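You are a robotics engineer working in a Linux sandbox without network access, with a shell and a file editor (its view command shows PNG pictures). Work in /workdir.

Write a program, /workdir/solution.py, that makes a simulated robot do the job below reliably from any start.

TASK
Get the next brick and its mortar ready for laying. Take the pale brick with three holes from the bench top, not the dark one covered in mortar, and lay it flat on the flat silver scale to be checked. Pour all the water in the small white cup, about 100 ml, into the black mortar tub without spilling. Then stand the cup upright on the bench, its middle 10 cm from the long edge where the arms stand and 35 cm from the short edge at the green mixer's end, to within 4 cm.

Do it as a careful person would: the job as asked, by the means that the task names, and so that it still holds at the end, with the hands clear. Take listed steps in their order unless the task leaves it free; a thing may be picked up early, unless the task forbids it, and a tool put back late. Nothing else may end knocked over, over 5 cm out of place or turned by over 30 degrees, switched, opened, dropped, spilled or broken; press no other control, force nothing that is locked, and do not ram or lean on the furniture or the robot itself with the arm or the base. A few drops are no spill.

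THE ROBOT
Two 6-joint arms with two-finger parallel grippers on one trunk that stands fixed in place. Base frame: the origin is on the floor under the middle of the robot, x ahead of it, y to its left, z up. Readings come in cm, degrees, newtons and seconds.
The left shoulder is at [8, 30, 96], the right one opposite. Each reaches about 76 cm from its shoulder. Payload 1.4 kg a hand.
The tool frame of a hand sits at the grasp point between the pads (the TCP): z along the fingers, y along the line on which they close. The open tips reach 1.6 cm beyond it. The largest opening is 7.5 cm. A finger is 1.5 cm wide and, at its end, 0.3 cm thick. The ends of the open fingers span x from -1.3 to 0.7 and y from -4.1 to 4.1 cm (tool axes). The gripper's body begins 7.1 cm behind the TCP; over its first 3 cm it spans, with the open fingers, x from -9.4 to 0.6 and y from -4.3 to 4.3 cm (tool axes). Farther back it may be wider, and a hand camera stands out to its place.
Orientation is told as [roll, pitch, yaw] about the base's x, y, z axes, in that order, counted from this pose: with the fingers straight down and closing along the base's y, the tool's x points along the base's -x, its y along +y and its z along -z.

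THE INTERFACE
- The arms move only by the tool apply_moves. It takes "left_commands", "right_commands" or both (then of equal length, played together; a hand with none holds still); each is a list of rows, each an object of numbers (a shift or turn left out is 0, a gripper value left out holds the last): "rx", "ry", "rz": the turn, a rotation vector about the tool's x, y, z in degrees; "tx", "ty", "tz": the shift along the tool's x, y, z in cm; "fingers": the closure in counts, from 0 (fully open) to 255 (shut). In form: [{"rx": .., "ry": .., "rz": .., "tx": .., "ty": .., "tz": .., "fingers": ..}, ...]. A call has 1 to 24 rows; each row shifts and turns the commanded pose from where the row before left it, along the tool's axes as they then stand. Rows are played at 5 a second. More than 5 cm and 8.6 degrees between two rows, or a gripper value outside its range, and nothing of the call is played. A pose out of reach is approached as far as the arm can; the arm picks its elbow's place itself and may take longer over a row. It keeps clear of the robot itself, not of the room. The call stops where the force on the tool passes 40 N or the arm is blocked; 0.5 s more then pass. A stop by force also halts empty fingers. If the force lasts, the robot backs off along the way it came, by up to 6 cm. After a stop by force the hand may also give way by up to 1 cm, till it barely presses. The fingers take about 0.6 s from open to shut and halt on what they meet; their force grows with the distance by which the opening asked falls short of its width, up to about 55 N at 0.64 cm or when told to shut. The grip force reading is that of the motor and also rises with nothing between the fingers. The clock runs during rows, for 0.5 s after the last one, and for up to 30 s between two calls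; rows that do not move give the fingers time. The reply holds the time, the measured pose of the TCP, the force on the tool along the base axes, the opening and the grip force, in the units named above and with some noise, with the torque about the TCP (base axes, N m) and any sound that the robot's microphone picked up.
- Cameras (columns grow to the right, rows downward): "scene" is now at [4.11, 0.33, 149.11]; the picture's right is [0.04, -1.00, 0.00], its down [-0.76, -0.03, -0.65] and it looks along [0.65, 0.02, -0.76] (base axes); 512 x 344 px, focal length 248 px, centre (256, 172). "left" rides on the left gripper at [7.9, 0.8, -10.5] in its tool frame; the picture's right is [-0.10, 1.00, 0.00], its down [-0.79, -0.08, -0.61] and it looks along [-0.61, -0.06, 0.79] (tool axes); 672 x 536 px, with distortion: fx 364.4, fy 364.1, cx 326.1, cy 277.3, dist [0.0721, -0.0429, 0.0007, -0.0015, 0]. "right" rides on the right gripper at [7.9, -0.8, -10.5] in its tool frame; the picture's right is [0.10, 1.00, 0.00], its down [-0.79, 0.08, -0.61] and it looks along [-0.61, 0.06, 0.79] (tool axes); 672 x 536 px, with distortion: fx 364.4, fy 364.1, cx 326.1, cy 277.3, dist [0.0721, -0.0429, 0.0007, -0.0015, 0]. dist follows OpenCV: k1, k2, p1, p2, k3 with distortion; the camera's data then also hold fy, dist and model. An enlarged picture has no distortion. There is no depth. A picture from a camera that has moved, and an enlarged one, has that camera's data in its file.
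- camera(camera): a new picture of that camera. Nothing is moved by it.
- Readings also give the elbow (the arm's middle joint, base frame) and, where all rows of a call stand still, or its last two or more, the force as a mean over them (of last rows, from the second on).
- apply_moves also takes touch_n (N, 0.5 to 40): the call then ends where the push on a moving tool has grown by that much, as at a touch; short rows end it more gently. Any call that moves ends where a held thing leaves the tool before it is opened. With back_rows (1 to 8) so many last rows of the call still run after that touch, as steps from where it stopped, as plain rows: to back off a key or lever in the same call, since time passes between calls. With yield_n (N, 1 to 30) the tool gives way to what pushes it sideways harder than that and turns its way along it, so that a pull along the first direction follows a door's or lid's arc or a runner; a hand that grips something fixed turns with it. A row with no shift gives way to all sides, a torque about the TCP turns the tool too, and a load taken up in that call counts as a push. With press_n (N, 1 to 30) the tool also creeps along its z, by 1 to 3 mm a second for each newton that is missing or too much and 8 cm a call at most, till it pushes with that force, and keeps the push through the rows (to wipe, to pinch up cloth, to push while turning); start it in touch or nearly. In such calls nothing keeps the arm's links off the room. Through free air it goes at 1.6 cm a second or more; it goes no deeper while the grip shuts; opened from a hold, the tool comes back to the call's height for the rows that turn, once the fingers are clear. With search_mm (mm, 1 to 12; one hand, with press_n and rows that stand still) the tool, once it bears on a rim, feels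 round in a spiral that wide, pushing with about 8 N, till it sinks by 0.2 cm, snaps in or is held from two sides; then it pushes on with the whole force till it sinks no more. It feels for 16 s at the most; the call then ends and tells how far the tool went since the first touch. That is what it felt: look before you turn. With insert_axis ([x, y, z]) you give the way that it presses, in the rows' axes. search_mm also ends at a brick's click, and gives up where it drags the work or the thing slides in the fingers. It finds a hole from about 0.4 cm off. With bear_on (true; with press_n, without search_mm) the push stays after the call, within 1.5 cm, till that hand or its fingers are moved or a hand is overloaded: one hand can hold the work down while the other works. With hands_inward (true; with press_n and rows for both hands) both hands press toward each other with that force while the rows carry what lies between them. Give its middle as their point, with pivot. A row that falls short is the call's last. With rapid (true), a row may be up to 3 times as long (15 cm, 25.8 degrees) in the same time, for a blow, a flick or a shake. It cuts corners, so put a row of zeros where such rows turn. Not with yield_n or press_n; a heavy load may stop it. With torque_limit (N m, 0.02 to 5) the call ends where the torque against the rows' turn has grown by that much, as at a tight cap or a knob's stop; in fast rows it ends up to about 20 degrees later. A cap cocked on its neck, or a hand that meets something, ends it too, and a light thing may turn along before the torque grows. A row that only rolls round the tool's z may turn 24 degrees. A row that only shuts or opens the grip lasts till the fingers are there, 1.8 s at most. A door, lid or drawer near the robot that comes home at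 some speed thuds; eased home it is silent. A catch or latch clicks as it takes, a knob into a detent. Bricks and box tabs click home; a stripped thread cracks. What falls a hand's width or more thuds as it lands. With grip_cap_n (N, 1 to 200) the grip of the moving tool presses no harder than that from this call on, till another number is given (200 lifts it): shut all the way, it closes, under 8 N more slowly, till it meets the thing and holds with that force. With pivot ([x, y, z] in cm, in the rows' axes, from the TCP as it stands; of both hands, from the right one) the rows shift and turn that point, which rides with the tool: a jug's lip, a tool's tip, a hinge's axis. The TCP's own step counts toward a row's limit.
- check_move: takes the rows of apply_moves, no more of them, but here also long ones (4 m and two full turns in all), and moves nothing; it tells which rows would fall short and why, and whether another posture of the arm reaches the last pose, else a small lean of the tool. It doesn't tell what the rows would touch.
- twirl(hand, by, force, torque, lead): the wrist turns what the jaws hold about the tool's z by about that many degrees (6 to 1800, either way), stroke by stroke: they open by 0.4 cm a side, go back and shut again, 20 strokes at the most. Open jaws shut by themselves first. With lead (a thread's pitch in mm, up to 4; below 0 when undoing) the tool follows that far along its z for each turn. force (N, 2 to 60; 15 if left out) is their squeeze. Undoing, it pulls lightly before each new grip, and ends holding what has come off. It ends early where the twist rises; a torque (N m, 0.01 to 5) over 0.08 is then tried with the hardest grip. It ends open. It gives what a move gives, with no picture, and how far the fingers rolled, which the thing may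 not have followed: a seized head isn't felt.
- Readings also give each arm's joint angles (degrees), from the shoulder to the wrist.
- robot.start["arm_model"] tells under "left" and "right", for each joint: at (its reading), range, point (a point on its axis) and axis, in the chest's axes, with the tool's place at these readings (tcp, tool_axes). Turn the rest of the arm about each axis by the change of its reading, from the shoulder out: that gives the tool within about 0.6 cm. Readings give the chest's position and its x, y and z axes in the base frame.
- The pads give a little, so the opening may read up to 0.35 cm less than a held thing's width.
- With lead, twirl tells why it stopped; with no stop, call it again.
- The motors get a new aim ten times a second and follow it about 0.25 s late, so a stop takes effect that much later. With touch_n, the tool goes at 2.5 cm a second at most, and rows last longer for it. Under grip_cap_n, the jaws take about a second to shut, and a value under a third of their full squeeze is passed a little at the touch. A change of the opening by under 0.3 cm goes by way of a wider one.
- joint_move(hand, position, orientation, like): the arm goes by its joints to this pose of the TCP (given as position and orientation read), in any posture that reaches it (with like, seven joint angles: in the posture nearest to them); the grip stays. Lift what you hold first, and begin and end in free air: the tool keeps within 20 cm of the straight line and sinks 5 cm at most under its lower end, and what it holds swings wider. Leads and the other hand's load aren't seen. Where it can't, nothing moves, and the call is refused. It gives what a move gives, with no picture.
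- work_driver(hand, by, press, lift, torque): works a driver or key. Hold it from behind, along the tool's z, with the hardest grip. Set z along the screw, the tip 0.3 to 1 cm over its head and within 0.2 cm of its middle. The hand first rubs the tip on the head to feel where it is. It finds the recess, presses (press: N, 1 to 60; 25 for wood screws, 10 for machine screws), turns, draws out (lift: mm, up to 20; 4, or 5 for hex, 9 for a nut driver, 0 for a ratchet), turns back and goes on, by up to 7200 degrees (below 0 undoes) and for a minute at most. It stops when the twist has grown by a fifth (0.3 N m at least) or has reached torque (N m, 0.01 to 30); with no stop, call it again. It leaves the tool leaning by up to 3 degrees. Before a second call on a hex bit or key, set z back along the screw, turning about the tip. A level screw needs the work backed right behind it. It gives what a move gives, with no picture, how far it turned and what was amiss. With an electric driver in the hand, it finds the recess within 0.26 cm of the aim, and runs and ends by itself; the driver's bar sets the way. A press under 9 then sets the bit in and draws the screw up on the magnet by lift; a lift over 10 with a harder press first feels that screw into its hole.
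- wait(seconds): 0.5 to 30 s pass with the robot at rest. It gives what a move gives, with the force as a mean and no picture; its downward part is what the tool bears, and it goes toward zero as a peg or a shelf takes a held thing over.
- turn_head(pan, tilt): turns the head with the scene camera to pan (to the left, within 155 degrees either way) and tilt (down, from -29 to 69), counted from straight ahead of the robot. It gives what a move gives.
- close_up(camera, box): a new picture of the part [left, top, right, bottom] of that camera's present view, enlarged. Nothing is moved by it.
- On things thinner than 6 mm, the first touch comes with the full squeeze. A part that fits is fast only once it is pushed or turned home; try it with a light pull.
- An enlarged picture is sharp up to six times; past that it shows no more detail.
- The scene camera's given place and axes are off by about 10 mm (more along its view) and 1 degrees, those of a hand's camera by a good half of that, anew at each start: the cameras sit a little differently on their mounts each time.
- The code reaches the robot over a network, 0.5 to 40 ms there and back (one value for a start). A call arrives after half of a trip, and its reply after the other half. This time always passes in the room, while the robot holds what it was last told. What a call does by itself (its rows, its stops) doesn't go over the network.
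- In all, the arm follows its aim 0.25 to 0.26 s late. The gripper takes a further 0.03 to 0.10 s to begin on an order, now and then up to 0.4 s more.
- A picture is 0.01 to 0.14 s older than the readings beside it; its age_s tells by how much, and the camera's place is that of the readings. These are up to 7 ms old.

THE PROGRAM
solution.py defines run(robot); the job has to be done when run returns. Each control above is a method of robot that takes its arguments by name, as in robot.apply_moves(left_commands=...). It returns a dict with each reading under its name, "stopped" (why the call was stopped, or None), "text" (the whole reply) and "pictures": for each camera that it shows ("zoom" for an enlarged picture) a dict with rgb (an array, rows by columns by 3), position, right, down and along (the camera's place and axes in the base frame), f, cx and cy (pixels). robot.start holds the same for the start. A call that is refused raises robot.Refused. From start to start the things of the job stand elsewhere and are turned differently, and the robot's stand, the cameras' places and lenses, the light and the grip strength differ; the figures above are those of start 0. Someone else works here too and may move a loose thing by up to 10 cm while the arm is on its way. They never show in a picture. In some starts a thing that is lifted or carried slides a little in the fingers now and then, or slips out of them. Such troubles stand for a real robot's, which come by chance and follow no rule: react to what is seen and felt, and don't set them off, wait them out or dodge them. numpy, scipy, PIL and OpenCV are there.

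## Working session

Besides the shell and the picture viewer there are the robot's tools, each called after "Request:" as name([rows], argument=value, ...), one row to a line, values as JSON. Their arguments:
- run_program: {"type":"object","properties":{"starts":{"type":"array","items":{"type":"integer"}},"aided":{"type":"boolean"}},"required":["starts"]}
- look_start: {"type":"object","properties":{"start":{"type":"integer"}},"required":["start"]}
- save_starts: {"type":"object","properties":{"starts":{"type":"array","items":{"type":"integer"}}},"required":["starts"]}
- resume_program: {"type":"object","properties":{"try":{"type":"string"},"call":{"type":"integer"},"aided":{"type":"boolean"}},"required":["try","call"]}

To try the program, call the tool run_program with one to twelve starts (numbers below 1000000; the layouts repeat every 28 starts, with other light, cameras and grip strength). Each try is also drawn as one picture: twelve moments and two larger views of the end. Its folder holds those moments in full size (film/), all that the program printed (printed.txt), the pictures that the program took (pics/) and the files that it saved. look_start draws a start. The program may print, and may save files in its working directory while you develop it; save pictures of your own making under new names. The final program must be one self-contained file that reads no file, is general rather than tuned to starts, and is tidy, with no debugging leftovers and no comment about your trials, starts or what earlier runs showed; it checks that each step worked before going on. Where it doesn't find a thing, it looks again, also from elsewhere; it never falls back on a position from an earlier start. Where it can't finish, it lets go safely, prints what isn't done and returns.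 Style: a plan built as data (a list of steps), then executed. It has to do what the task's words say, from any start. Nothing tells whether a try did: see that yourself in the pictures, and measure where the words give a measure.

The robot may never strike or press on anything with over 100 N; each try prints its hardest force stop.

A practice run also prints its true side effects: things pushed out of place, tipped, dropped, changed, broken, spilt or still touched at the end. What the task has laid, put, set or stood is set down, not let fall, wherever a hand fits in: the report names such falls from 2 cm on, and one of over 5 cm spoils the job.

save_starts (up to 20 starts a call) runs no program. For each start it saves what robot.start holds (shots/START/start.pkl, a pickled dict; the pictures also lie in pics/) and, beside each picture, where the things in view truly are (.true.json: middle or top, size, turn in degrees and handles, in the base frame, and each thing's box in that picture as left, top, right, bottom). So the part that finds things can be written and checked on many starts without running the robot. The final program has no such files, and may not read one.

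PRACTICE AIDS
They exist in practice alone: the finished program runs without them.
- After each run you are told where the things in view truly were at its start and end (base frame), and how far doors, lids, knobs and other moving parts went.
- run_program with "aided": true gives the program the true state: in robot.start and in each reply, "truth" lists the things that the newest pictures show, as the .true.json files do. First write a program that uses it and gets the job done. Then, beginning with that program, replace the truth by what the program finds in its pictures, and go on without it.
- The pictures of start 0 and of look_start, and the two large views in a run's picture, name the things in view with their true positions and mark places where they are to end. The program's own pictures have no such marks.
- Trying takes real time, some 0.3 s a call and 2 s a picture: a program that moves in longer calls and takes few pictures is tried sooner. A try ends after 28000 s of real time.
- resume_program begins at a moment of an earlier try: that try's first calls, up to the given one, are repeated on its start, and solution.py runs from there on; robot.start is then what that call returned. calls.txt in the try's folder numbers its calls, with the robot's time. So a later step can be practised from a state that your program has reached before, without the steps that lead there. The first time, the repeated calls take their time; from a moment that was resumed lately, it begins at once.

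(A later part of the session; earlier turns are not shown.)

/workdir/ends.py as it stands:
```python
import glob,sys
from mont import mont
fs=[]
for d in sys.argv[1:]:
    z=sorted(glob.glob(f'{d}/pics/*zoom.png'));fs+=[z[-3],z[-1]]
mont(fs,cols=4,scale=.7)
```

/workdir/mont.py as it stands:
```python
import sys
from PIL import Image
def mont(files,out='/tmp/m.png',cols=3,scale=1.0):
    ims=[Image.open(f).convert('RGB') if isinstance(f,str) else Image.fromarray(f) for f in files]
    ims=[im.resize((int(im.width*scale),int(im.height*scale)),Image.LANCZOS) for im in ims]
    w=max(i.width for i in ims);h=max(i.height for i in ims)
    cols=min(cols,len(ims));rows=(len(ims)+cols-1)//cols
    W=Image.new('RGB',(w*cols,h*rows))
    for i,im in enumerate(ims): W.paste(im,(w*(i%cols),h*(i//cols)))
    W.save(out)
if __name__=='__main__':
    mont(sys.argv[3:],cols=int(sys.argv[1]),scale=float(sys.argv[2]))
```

```bash
cd /workdir && wc -l src/*.py solution.py && cat src/e_job.py
```

```text
    86 src/a_core.py
   191 src/b_arm.py
   339 src/c_view.py
   251 src/d_plan.py
    55 src/dev.py
   492 src/e_job.py
  1359 solution.py
  2773 total
# ------------------------------------------------------------------------ keeping track of things

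# yaws: the turns to try; step: of the search; sure: the least agreement that counts as seen
Kind = namedtuple("Kind", "shape yaws step sure")
KINDS = {"tub": Kind(tub_outline, [0], 1.0, 0.62),
         "scale": Kind(scale_outline, range(0, 360, 6), 1.0, 0.62),
         "brick": Kind(brick_outline, range(0, 180, 10), 0.7, 0.66),
         "cup": Kind(cup_outline, [0], 0.6, 0.66),
         "corner": Kind(corner_outline, range(-12, 13, 3), 1.0, 0.76)}


class Eyes:
    """Finds the things with the three cameras; `things` holds their poses as last seen."""

    def __init__(self, robot, arms):
        self.robot, self.head = robot, Head(robot, arms)
        self.things, self.mounts = {}, {}

    def spot(self, view, name, middle, reach):
        """The best match for a thing that stands within reach of a point, with its agreement."""
        kind = KINDS[name]
        guesses = [level_pose((*middle[:2], BENCH_HEIGHT), yaw) for yaw in kind.yaws]
        slack = (2, 2, 0 if name == "corner" else 1.5, 0, 0, 10 if len(guesses) > 1 else 0)
        return view.find(kind.shape, guesses, (reach, reach, 0), kind.step, slack)

    def sweep(self, names):
        """Search the bench for these things; returns the best view of each."""
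        best = {}
        for angles, ys in (((-10, 50), (15, -15, -45)), ((-35, 48), (-30, -60, -85)), ((25, 48), (0, 30, 55))):
            for y in ys:
                unsure = [name for name in names if best.get(name, [0])[0] < KINDS[name].sure + 0.12]
                if not unsure:
                    break
                middle = (52, y, BENCH_HEIGHT + 3)
                view = self.head.look(middle, 22, angles)
                for name in unsure:
                    frame, score = self.spot(view, name, middle, 21)
                    if score > max(KINDS[name].sure, best.get(name, [0])[0]):
                        best[name], self.things[name] = (score, view), frame
            if len(best) == len(names):
                return {name: best[name][1] for name in names}
        raise Setback("cannot see the " + " or the ".join(name for name in names if name not in best))

    def survey(self):
        """Find all things, and from several views of them how the scene camera sits."""
        views = self.sweep(["tub", "scale", "brick", "cup"])
        sightings = [(view, KINDS[name].shape, self.things[name]) for name, view in views.items()]
        middle = np.mean([place(self.things[name]) for name in views], axis=0) + Z * 3
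        for angles in ((-35, 66), (-30, 34), (22, 66), (25, 40)):
            view = self.head.look(middle, 24, angles)
            for name in views:
                kind = KINDS[name]
                frame, score = view.find(kind.shape, [self.things[name]], (5, 5, 0), kind.step,
                                         (2, 2, 1.5, 1, 1, 3))
                if score > kind.sure:
                    sightings.append((view, kind.shape, frame))
        if self.head.calibrate(sightings) > 1:
            raise Setback("the views of the bench do not agree")
        corner = self.find_corner()
        self.locate(*views)
        self.things["corner"] = corner

    def find_corner(self):
        for angles, y in (((25, 40), 55), ((45, 45), 75), ((15, 60), 35)):
            view = self.head.look((46, y, BENCH_HEIGHT), 30, angles)
            frame, score = self.spot(view, "corner", (38, y + 5), 26)
            if score > KINDS["corner"].sure:
                return frame
        raise Setback("cannot see the bench's corner")

    def glance(self, name):
        """Look for a thing where it was, then near there; if it is seen, note where it is."""
        kind, old = KINDS[name], self.things[name]
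        view = self.head.look(place(old) + Z * 3, 20)
        if name == "scale":
            view.hide_body(brick_points(self.things["brick"]))
        if name == "tub":
            view.hide_body(cup_points(self.things["cup"]))
        outline = place(old, view.outline(kind.shape, old))
        frame, score = old, view.agreement(view.grain(1.2), outline, least=0.15)
        if score < 0.8:
            frame, score = self.spot(view, name, place(old), 13)
        if score > kind.sure:
            self.things[name] = self.settled(view, name, frame)
        return score > kind.sure

    def settled(self, view, name, frame):
        """The pose at the height of what the thing rests on, which one picture tells poorly."""
        kind, height = KINDS[name], BENCH_HEIGHT
        if name == "brick" and self.over_scale_edge(frame):
            return view.fit(kind.shape, frame, (1, 1, 0.5, 8, 8, 3), 0.6)[0]
        if name == "brick" and beside(place(frame), self.things["scale"], SCALE) < 0:
            height += SCALE[2]
        ray = place(frame) - place(view.camera)
        frame = level_pose(place(frame) + ray * (height - frame[2, 3]) / ray[2], heading(frame[:, 0]))
        return view.fit(kind.shape, frame, (1, 1, 0, 0, 0, 3 if len(kind.yaws) > 1 else 0), 0.4)[0]

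    def over_scale_edge(self, brick):
        """Whether a brick here would lie askew, partly on the scale and partly on the bench."""
        scale = self.things["scale"]
        overlaps = beside(brick_points(brick), scale, SCALE).min() < -0.5
        return overlaps and beside(place(brick), scale, SCALE) > -1.5

    def locate(self, *names):
        for name in names:
            if not self.glance(name):
                self.sweep([name])
                self.glance(name)

    def hand_view(self, arm):
        """A picture from the hand; the first also shows, by the open fingers, how its camera sits."""
        view = View(self.robot.camera(camera=arm.side)["pictures"][arm.side])
        if arm not in self.mounts:
            frame, score = view.find(fingers_outline, [arm.reading], (2, 2, 2), 0.25, [0.6] * 3 + [0.5] * 3)
            if score < 0.55:
                raise Setback(f"the {arm.side} camera does not see its fingers")
            self.mounts[arm] = inverse(frame) @ view.camera
        view.camera = arm.pose @ self.mounts[arm]
        for side in (-1, 1):
            view.hide_body(place(arm.pose, np.vstack(finger_edges(side, arm.gap))))
        return view

    def sight(self, view, name, guesses, reach, step, skew):
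        """A thing as a hand's camera sees it near one of the guesses, or None."""
        spin = name == "brick"
        seen, score = view.find(KINDS[name].shape, guesses, reach, step, (1, 1, 1, skew, skew, skew * spin))
        if score < 0.5:
            return None
        return seen if spin else seen @ level_pose(Z * 0, heading((inverse(seen) @ guesses[0])[:, 1]) - 90)

    def meet(self, arm, name, frame):
        """See from the hand that a thing is still in its place, and by it where the hand truly is."""
        view = self.hand_view(arm)
        skews = sorted(grid(around(8, 4), around(8, 4), around(4 * (name == "brick"), 4)), key=length)
        seen = self.sight(view, name, [frame @ pose(axes=turn(skew)) for skew in skews],
                          (2.5, 2.5, 1.5), 0.5, 4)
        if seen is not None and name == "brick":
            rivals = [view.fit(brick_outline, seen @ pose(X * HOLE_PITCH * holes), [1] * 6, 0.3)
                      for holes in range(-2, 3)]
            seen = max(rivals, key=lambda found: found[1])[0]
        if seen is None or length(place(seen) - place(frame)) > 3.5:
            raise Setback(f"the {name} is no longer where it was seen")
        if name == "brick" and self.over_scale_edge(frame):
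            return seen
        moved = (place(seen) - place(frame)) * (1, 1, 0)
        if length(moved) > 2.4:
            frame = shifted(frame, moved)
        return arm.align(seen, frame, name == "brick") @ seen

    def track(self, arm, name, frame):
        """A picture from the hand that is closing in on a thing, and the thing's pose in it."""
        view = self.hand_view(arm)
        seen = self.sight(view, name, [frame], (0.9, 0.9, 0.9), 0.3, 0.7)
        if seen is None:
            raise Setback(f"the {name} is no longer before the hand")
        correction = arm.align(seen, frame, name == "brick")
        view.camera = correction @ view.camera
        return view, correction @ seen


# ------------------------------------------------------------------ taking and putting things

class Hold:
    """One hand's dealing with one thing, from reaching for it to letting it go."""

    def __init__(self, eyes, arm, grip, origin):
        self.eyes, self.arm, self.grip, self.origin = eyes, arm, grip, origin
        self.first_view = None

    @property
    def firm(self):
        return abs(self.arm.gap - self.grip.width) < 0.8

    @property
    def frame(self):
        return self.arm.pose @ inverse(self.grip.tool)

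    def take(self):
        arm, grip = self.arm, self.grip
        arm.swing(lookout(self.origin, grip), speed=20, gap=OPEN)
        self.origin = self.eyes.meet(arm, grip.name, self.origin)
        for distance in (6.5, 2.8) if grip.name == "cup" else (3.2,):
            self.home_in(distance)
        for distance in (1.4, 0.3, -0.2):
            arm.nudge(backed_off(self.origin, grip, distance))
        self.first_view, self.origin = self.eyes.track(arm, grip.name, self.origin)
        if length(place(inverse(self.origin @ grip.tool) @ arm.pose)) > 0.9:
            raise Setback(f"the fingers did not get to their place on the {grip.name}")
        arm.fingers(0, 7, grip_cap_n=grip.force)
        self.lift()
        if self.grip.tool[2, 3] - grip.tool[2, 3] > grip.slack:
            raise Setback(f"the {grip.name} has slid too far in the fingers")

    def lift(self):
        self.regard()
        spot = aloft(self.frame, self.grip)
        self.arm.load = load_of(self.grip)
        self.arm.slide(spot @ self.grip.tool, speed=6)
        self.regard()
        self.steady(spot)

    def home_in(self, distance):
        """Bring the hand, by what its camera sees, to that distance before its grip."""
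        arm, grip = self.arm, self.grip
        arm.slide(backed_off(self.origin, grip, distance), speed=8, gap=grip.entry)
        for _ in range(4):
            _, self.origin = self.eyes.track(arm, grip.name, self.origin)
            miss = place(inverse(backed_off(self.origin, grip, distance)) @ arm.pose)
            if abs(miss[1]) < 0.2 and length(np.cross(miss, grip.way_out)) < 0.35:
                break
            arm.nudge(backed_off(self.origin, grip, distance))

    def regard(self):
        """See that the thing is in the hand, and how it sits there now."""
        arm, grip = self.arm, self.grip
        if not self.firm:
            raise Setback(f"the {grip.name} is not in the hand")
        view = self.eyes.hand_view(arm)
        seen = self.find_cup(view) if grip.name == "cup" else self.find_brick(view)
        if seen is not None:
            self.grip = grip._replace(tool=inverse(seen) @ arm.pose)
        self.eyes.things[grip.name] = self.frame

    def pivoted(self, reach, step):
        """The thing's poses had it turned between the fingers, the smallest turns first."""
        return [self.arm.pose @ pose(axes=turn(Y * angle)) @ inverse(self.grip.tool)
                for angle in sorted(around(reach, step), key=abs)]

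    def find_cup(self, view):
        return self.eyes.sight(view, "cup", self.pivoted(33, 3), (1.5, 0.25, 2.5), 0.25, 3)

    def find_brick(self, view):
        best, most = None, 11
        for sunk, guess in product((0, 1), self.pivoted(21, 7)):
            seen, count = view.follow_brick(shifted(guess, Z * -sunk), self.first_view, self.origin)
            if count > most:
                best, most = seen, count
            if most >= 30:
                break
        return best

    def steady(self, frame):
        """Make up for sag and for sliding in the fingers until the thing has this pose."""
        for tolerance in (1, 1, 1.5, 2):
            miss = inverse(frame) @ self.frame
            if max(abs(miss[2, 3]) / 0.7, length(miss[:2, 3]) / 1.0, tilt_of(miss) / 3) < tolerance:
                return
            self.arm.nudge(frame @ self.grip.tool, spin=20)
            self.regard()
        raise Setback(f"the {self.grip.name} does not follow the arm")

    def carry(self, frame, stretch=7.0):
        """Bring the thing to a pose, and look at it after each stretch of the way."""
        start = aloft(self.frame, self.grip)
        way = inverse(start) @ frame
        count = int(max(length(place(way)) / stretch, length(turn_vector(way)) / 40)) + 1
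        for share in np.linspace(0, 1, count + 1)[1:]:
            self.arm.nudge(between(start, frame, share) @ self.grip.tool, speed=8, spin=20)
            self.regard()
            self.steady(between(start, frame, share))

    def put(self, spot):
        self.carry(aloft(spot, self.grip))
        self.carry(shifted(spot, Z * 1.7), stretch=15)
        self.lower(spot[2, 3])
        self.release()

    def lower(self, height):
        """Sink until the thing rests on something, which is expected at this height."""
        stalls = 0
        for _ in range(40):
            before = self.arm.pose
            self.arm.nudge(shifted(before, Z * -0.5))
            stalls = stalls + 1 if before[2, 3] - self.arm.pose[2, 3] < 0.25 else 0
            if stalls >= (1 if self.frame[2, 3] < height + 1 else 6):
                return

    def release(self):
        """Let the arm go slack, so that nothing springs, then open and draw the hand away."""
        arm, grip = self.arm, self.grip
        arm.load = NO_LOAD
        if self.firm:
            for _ in range(2):
                arm.slide(arm.pose, speed=6)
            self.eyes.things[grip.name] = self.frame
        if arm.gap < grip.entry - 0.5:
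            arm.fingers(grip.entry)
        if arm.pose[2, 3] < BENCH_HEIGHT + 11:
            arm.nudge(arm.pose @ pose(grip.way_out * 6), speed=6)
        rest(arm)


def rest(arm):
    """Draw the hand up and in, then swing it out to the side."""
    tool = arm.pose
    if length(place(tool) - place(arm.rest_pose())) > 4:
        out = (place(tool) - arm.root) * (1, 1, 0)
        point = arm.root + out * min(1, 42 / length(out))
        point[2] = max(tool[2, 3], BENCH_HEIGHT + 14)
        lean = np.clip(180 - tilt_of(tool), 8 + 1.2 * (length(out[:2]) - 24), 42)
        arm.slide(hand_pose(point, heading(out), lean), speed=18)
        arm.swing(arm.rest_pose(), speed=22, spin=40, gap=OPEN)
        arm.jump(arm.rest_pose())


# ----------------------------------------------------------------------------------- the job

class Job:
    """The steps of the work, and the checks that tell whether each is done."""

    def __init__(self, robot):
        self.arms = [Arm(robot, "left"), Arm(robot, "right")]
        self.eyes = Eyes(robot, self.arms)
        self.things = self.eyes.things
        self.troubles = (Setback, robot.Refused, ValueError, cv2.error)
        self.hold, self.poured = None, False

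    def take(self, arm, grip, frame):
        self.hold = Hold(self.eyes, arm, grip, frame)
        self.hold.take()

    def put(self, spot):
        self.hold.put(spot)
        self.hold = None

    def let_go(self):
        """Set down what is held, where it came from unless it can lie here, and take the hands away."""
        hold, self.hold = self.hold, None
        if hold and hold.firm and (hold.grip.name == "cup" or self.eyes.over_scale_edge(hold.frame)):
            with suppress(*self.troubles):
                hold.lift()
                hold.put(level_pose(place(hold.origin), heading(hold.origin[:, 0])))
        if hold and hold.firm:
            with suppress(*self.troubles):
                hold.lower(BENCH_HEIGHT)
        if hold:
            with suppress(*self.troubles):
                hold.release()
        for arm in self.arms:
            with suppress(*self.troubles):
                rest(arm)

    def survey(self):
        for arm in self.arms:
            rest(arm)
        self.eyes.survey()

    def bench_is_known(self):
        return "corner" in self.things

    def lay_brick(self):
        plan = plan_brick(self.things, self.arms, brick_places(self.things))
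        if plan is None:
            return self.drag_brick()
        arm, grip, _ = plan
        self.take(arm, grip, self.things["brick"])
        self.eyes.glance("tub")
        for _ in range(3):
            self.eyes.locate("scale")
            scale = self.things["scale"]
            _, spot = best_brick_place(self.things, arm, self.hold.grip, brick_places(self.things))
            if spot is None:
                break
            self.hold.carry(aloft(spot, grip))
            if not self.eyes.glance("scale"):
                self.hold.carry(aloft(self.hold.origin, grip))
            elif length(place(self.things["scale"]) - place(scale)) < 1.5:
                return self.put(spot)
        raise Setback("the brick cannot be brought over the scale as it is held")

    def drag_brick(self):
        plan = plan_drag(self.things, self.arms)
        if plan is None:
            raise Setback("no arm can get the brick from where it lies")
        arm, grip, spot = plan
        self.take(arm, grip, self.things["brick"])
        arm.nudge(spot @ self.hold.grip.tool, speed=5)
        self.hold.release()
        self.hold = None

    def brick_is_laid(self):
        self.eyes.locate("brick", "scale")
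        brick, scale = self.things["brick"], self.things["scale"]
        return (beside(place(brick), scale, SCALE) < -4.5
                and beside(place(scale, BUTTON), brick, BRICK) > BUTTON_RADIUS)

    def fetch_cup(self, planner):
        """Get the cup into a hand for which the planner finds a way; returns that way."""
        for _ in range(4):
            hold = self.hold
            way = planner(self.things, hold.arm, hold.grip) if hold else None
            if way is not None:
                return way
            able = [arm for arm in self.arms if planner(self.things, arm, CUP_GRIP) is not None]
            if not able:
                break
            if hold:
                spot = plan_handover(self.things, hold.arm, hold.grip, able[0])
                if spot is None:
                    break
                self.put(spot)
            self.take_cup(able + self.arms)
        raise Setback("no arm can bring the cup there")

    def take_cup(self, arms):
        self.eyes.locate("cup", "tub")
        for arm in arms:
            frame = cup_side(self.things, arm, CUP_GRIP, place(self.things["cup"]))
            if frame is not None:
                self.take(arm, CUP_GRIP, frame)
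                self.eyes.glance("tub")
                return
        raise Setback("no hand can get at the cup")

    def pour(self):
        way = self.fetch_cup(plan_pour)
        hold, tub = self.hold, self.things["tub"]

        def tip(start, end, spin):
            hold.arm.trace(lambda share: pouring_pose(tub, way, start + share * (end - start)) @ hold.grip.tool,
                           speed=8, spin=spin)

        hold.carry(pouring_pose(tub, way, 0), stretch=10)
        for start, end in DRY_STAGES:
            tip(start, end, 12)
            hold.regard()
            seen = self.tub_under_cup()
            if seen is None or length(place(seen)[:2] - place(tub)[:2]) > 1.5:
                return tip(end, 0, 15)
            hold.steady(pouring_pose(tub, way, end))
        for start, end in WET_STAGES:
            tip(start, end, 8)
            hold.regard()
        hold.arm.fingers(0, 8)
        self.poured = tilt_of(hold.frame) > 98
        tip(112, 0, 30)
        hold.regard()

    def tub_under_cup(self):
        """The tub as the head sees it, or else as the hand with the cup does; or None."""
        if self.eyes.glance("tub"):
            return self.things["tub"]
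        view = self.eyes.hand_view(self.hold.arm)
        view.hide_body(cup_points(self.hold.frame))
        return self.eyes.sight(view, "tub", [self.things["tub"]], (1.2, 1.2, 1.2), 0.3, 1.5)

    def cup_is_empty(self):
        return self.poured

    def stand_cup(self):
        self.put(self.fetch_cup(plan_stand))

    def cup_is_placed(self):
        if self.hold:
            return False
        self.eyes.locate("cup")
        return length(place(self.things["cup"]) - place(self.things["corner"], CUP_PLACE)) < 3.3


Step = namedtuple("Step", "title act done")
PLAN = [
    Step("find the things on the bench", Job.survey, Job.bench_is_known),
    Step("lay the pale brick flat on the scale", Job.lay_brick, Job.brick_is_laid),
    Step("pour the cup's water into the mortar tub", Job.pour, Job.cup_is_empty),
    Step("stand the cup upright at its place", Job.stand_cup, Job.cup_is_placed),
    Step("see that the brick still lies on the scale", Job.lay_brick, Job.brick_is_laid),
]
ATTEMPTS = 6


def perform(job, step):
    """Work at a step until its check holds; tells whether it does."""
    for attempts_left in range(ATTEMPTS, -1, -1):
        try:
            if step.done(job):
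                return True
            if attempts_left:
                step.act(job)
        except job.troubles as trouble:
            print(f"{step.title}: {trouble}")
            job.let_go()
    return False


def run(robot):
    job = Job(robot)
    for number, step in enumerate(PLAN):
        if not perform(job, step):
            job.let_go()
            print("Not done: " + "; ".join(left.title for left in PLAN[number:]))
            return
    print("All done.")
```

```bash
cd /workdir && ls runs/036_start18 runs/036_start18/film && python3 ends.py runs/036_start18 runs/036_start19 runs/036_start20 runs/036_start21 runs/036_start22 runs/036_start23 && cp /tmp/m.png /tmp/m1.png && python3 ends.py runs/036_start24 runs/036_start25 runs/036_start26 runs/036_start27 && cp /tmp/m.png /tmp/m2.png
```

```text
runs/036_start18:
calls.txt
film
film.png
pics
printed.txt
solution.py

runs/036_start18/film:
00_0s.png
01_20s.png
02_49s.png
03_69s.png
04_96s.png
05_113s.png
06_146s.png
07_176s.png
08_220s.png
09_263s.png
10_330s.png
11_377s.png
```

View /tmp/m1.png

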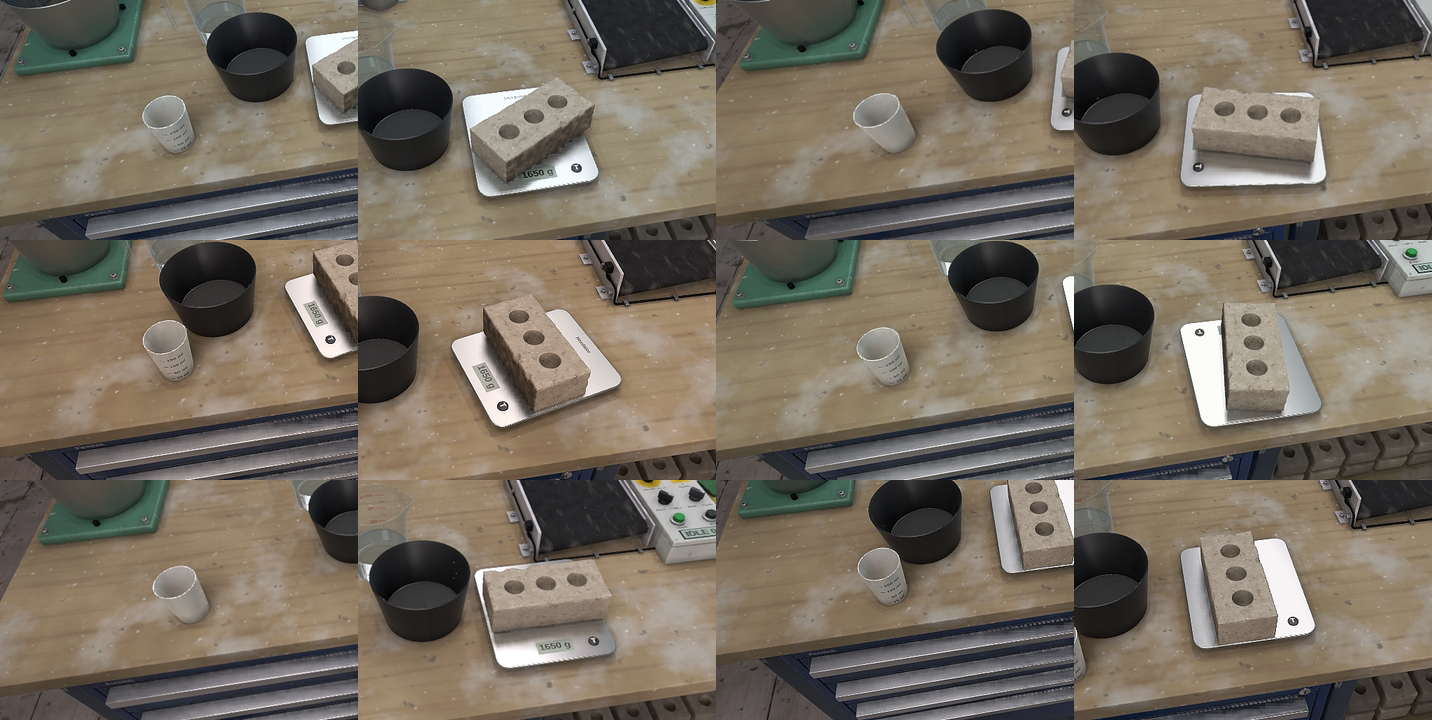

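View /tmp/m2.png

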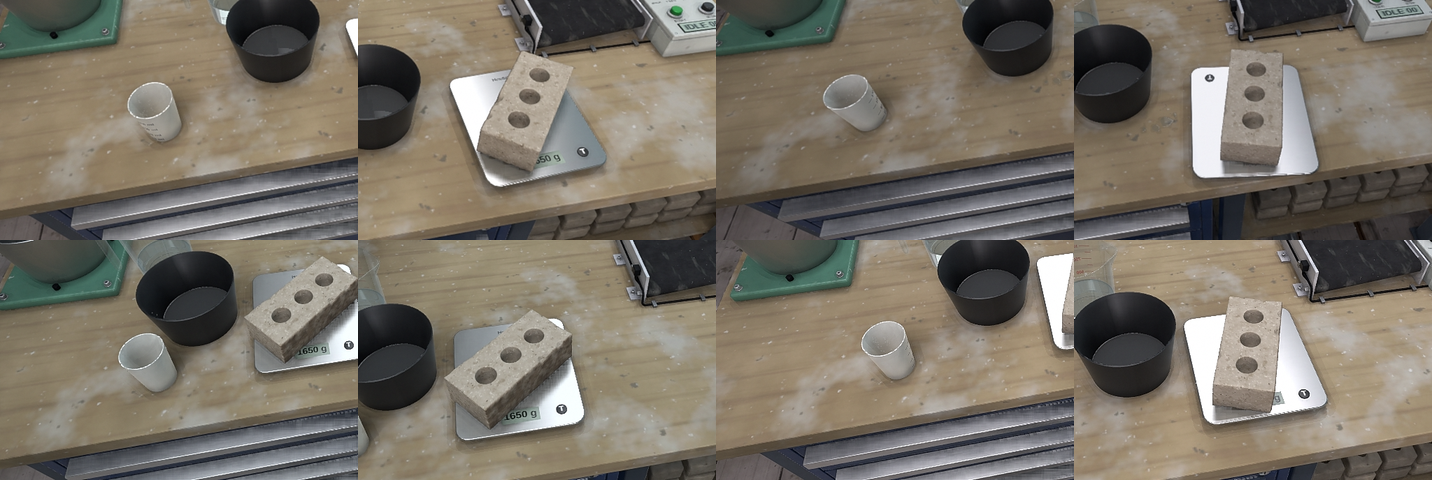

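View /workdir/runs/036_start23/film.png

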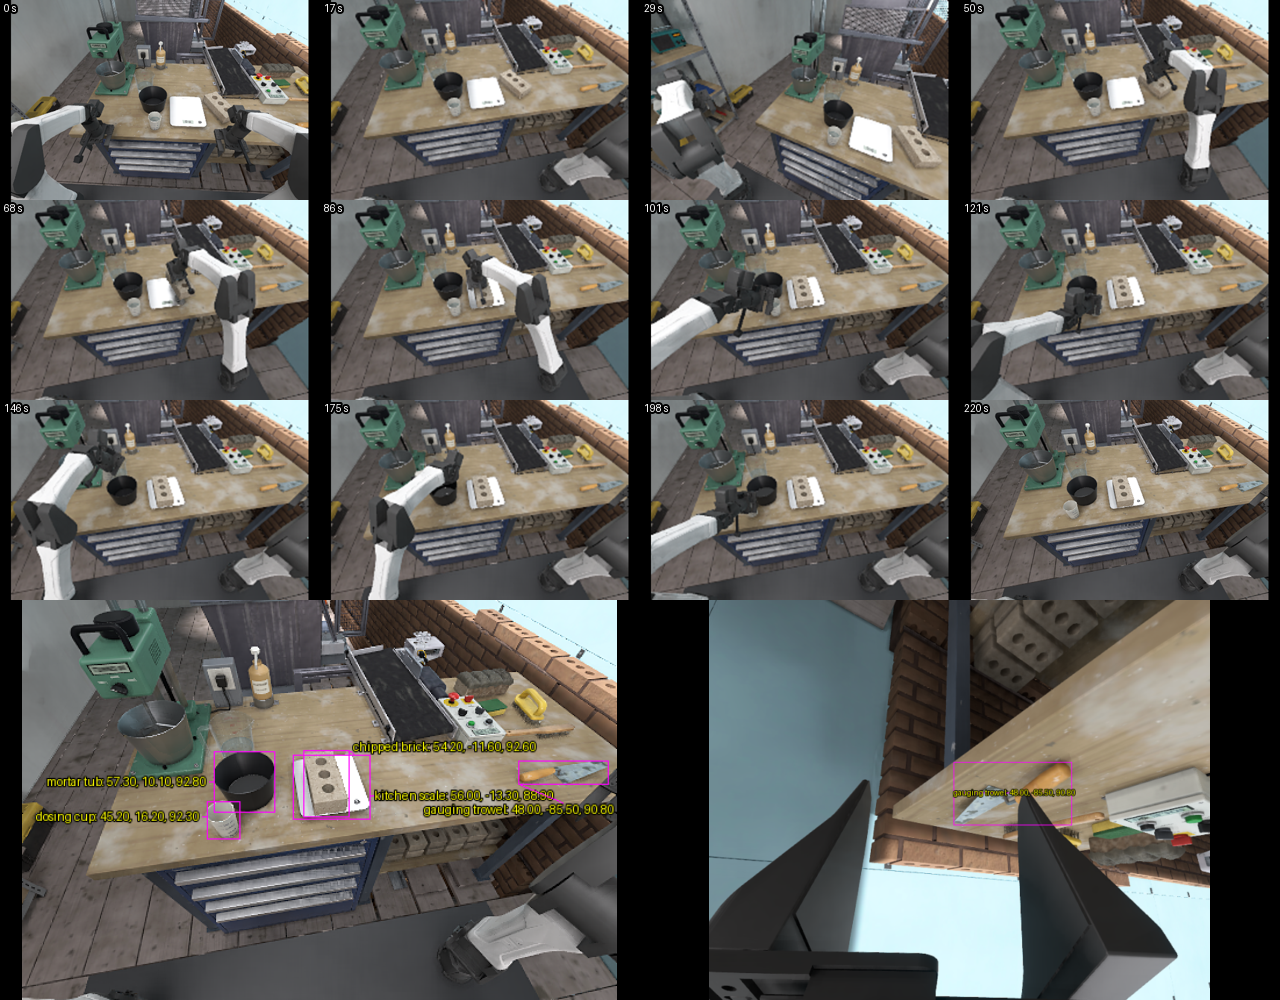

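View /workdir/runs/036_start18/film.png

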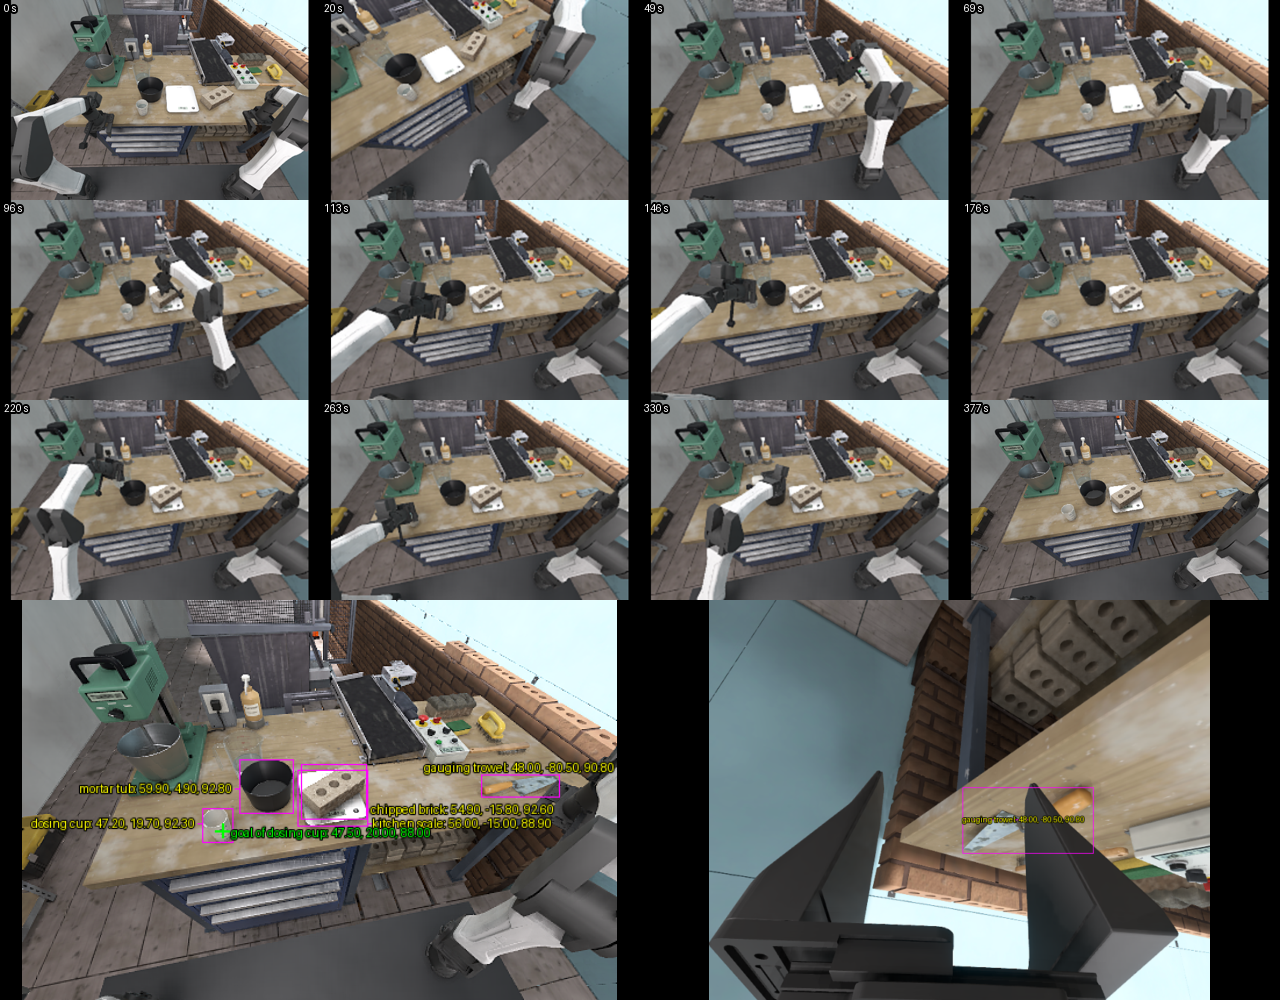

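```bash
cd /workdir && ls runs/036_start23/pics | grep png | tr '\n' ' '; echo; ls runs/036_start18/pics | grep png | tr '\n' ' '; head -5 runs/036_start18/calls.txt; wc -l runs/036_start18/calls.txt
```

```text
000_left.png 000_right.png 000_scene.png 010_zoom.png 011_zoom.png 014_zoom.png 017_zoom.png 019_zoom.png 022_zoom.png 023_zoom.png 025_zoom.png 026_zoom.png 028_zoom.png 029_zoom.png 030_zoom.png 031_zoom.png 034_right.png 036_right.png 041_right.png 044_right.png 046_right.png 049_right.png 050_zoom.png 051_zoom.png 053_right.png 056_right.png 058_right.png 060_right.png 063_right.png 064_zoom.png 066_right.png 068_right.png 081_zoom.png 082_zoom.png 083_zoom.png 084_zoom.png 087_left.png 089_left.png 092_left.png 094_left.png 096_left.png 099_left.png 103_left.png 106_left.png 108_left.png 111_left.png 112_zoom.png 114_left.png 116_left.png 119_left.png 121_left.png 124_left.png 125_zoom.png 128_left.png 131_left.png 133_left.png 135_left.png 136_zoom.png 139_left.png 140_zoom.png 142_left.png 145_left.png 147_left.png 151_left.png 153_left.png 155_left.png 158_left.png 174_zoom.png 175_zoom.png 176_zoom.png 
000_left.png 000_right.png 000_scene.png 010_zoom.png 011_zoom.png 014_zoom.png 016_zoom.png 019_zoom.png 021_zoom.png 022_zoom.png 025_zoom.png 026_zoom.png 027_zoom.png 028_zoom.png 029_zoom.png 030_zoom.png 033_right.png 035_right.png 042_zoom.png 043_zoom.png 046_right.png 048_right.png 053_right.png 056_right.png 058_right.png 059_zoom.png 060_zoom.png 063_right.png 065_right.png 067_right.png 070_right.png 071_zoom.png 073_right.png 075_right.png 087_zoom.png 088_zoom.png 089_zoom.png 090_zoom.png 093_left.png 095_left.png 097_left.png 100_left.png 102_left.png 107_left.png 109_left.png 112_left.png 114_left.png 116_left.png 117_zoom.png 120_left.png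 122_left.png 124_left.png 127_left.png 143_zoom.png 144_zoom.png 146_left.png 148_left.png 151_left.png 153_left.png 157_left.png 160_left.png 162_left.png 164_left.png 165_zoom.png 167_left.png 170_left.png 172_left.png 174_left.png 176_left.png 179_left.png 181_left.png 182_zoom.png 184_left.png 186_left.png 188_left.png 191_left.png 192_left.png 194_left.png 196_left.png 198_left.png 200_left.png 203_left.png 205_left.png 207_left.png 221_zoom.png 222_zoom.png 225_left.png 227_left.png 229_left.png 231_left.png 235_left.png 238_left.png 240_left.png 242_left.png 243_zoom.png 245_left.png 247_left.png 250_left.png 252_left.png 253_zoom.png 255_left.png 256_zoom.png 258_left.png 261_left.png 263_left.png 266_left.png 268_left.png 271_left.png 273_left.png 275_left.png 289_zoom.png 290_zoom.png 291_zoom.png 1 2.0 s apply_moves
2 5.0 s apply_moves
3 5.7 s joint_move
4 8.5 s apply_moves
5 10.2 s apply_moves
254 runs/036_start18/calls.txt
```

```bash
cd /workdir && P=runs/036_start23/pics; python3 mont.py 4 0.55 $P/103_left.png $P/106_left.png $P/108_left.png $P/111_left.png $P/112_zoom.png $P/114_left.png $P/116_left.png $P/119_left.png $P/121_left.png $P/124_left.png $P/125_zoom.png $P/128_left.png $P/131_left.png $P/133_left.png $P/135_left.png $P/136_zoom.png && cp /tmp/m.png /tmp/m1.png; P=runs/036_start18/pics; python3 mont.py 4 0.55 $P/109_left.png $P/112_left.png $P/114_left.png $P/116_left.png $P/117_zoom.png $P/160_left.png $P/164_left.png $P/176_left.png $P/181_left.png $P/182_zoom.png $P/184_left.png $P/186_left.png $P/188_left.png $P/191_left.png $P/192_left.png $P/194_left.png && cp /tmp/m.png /tmp/m2.png
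```

```text
(no output)
```

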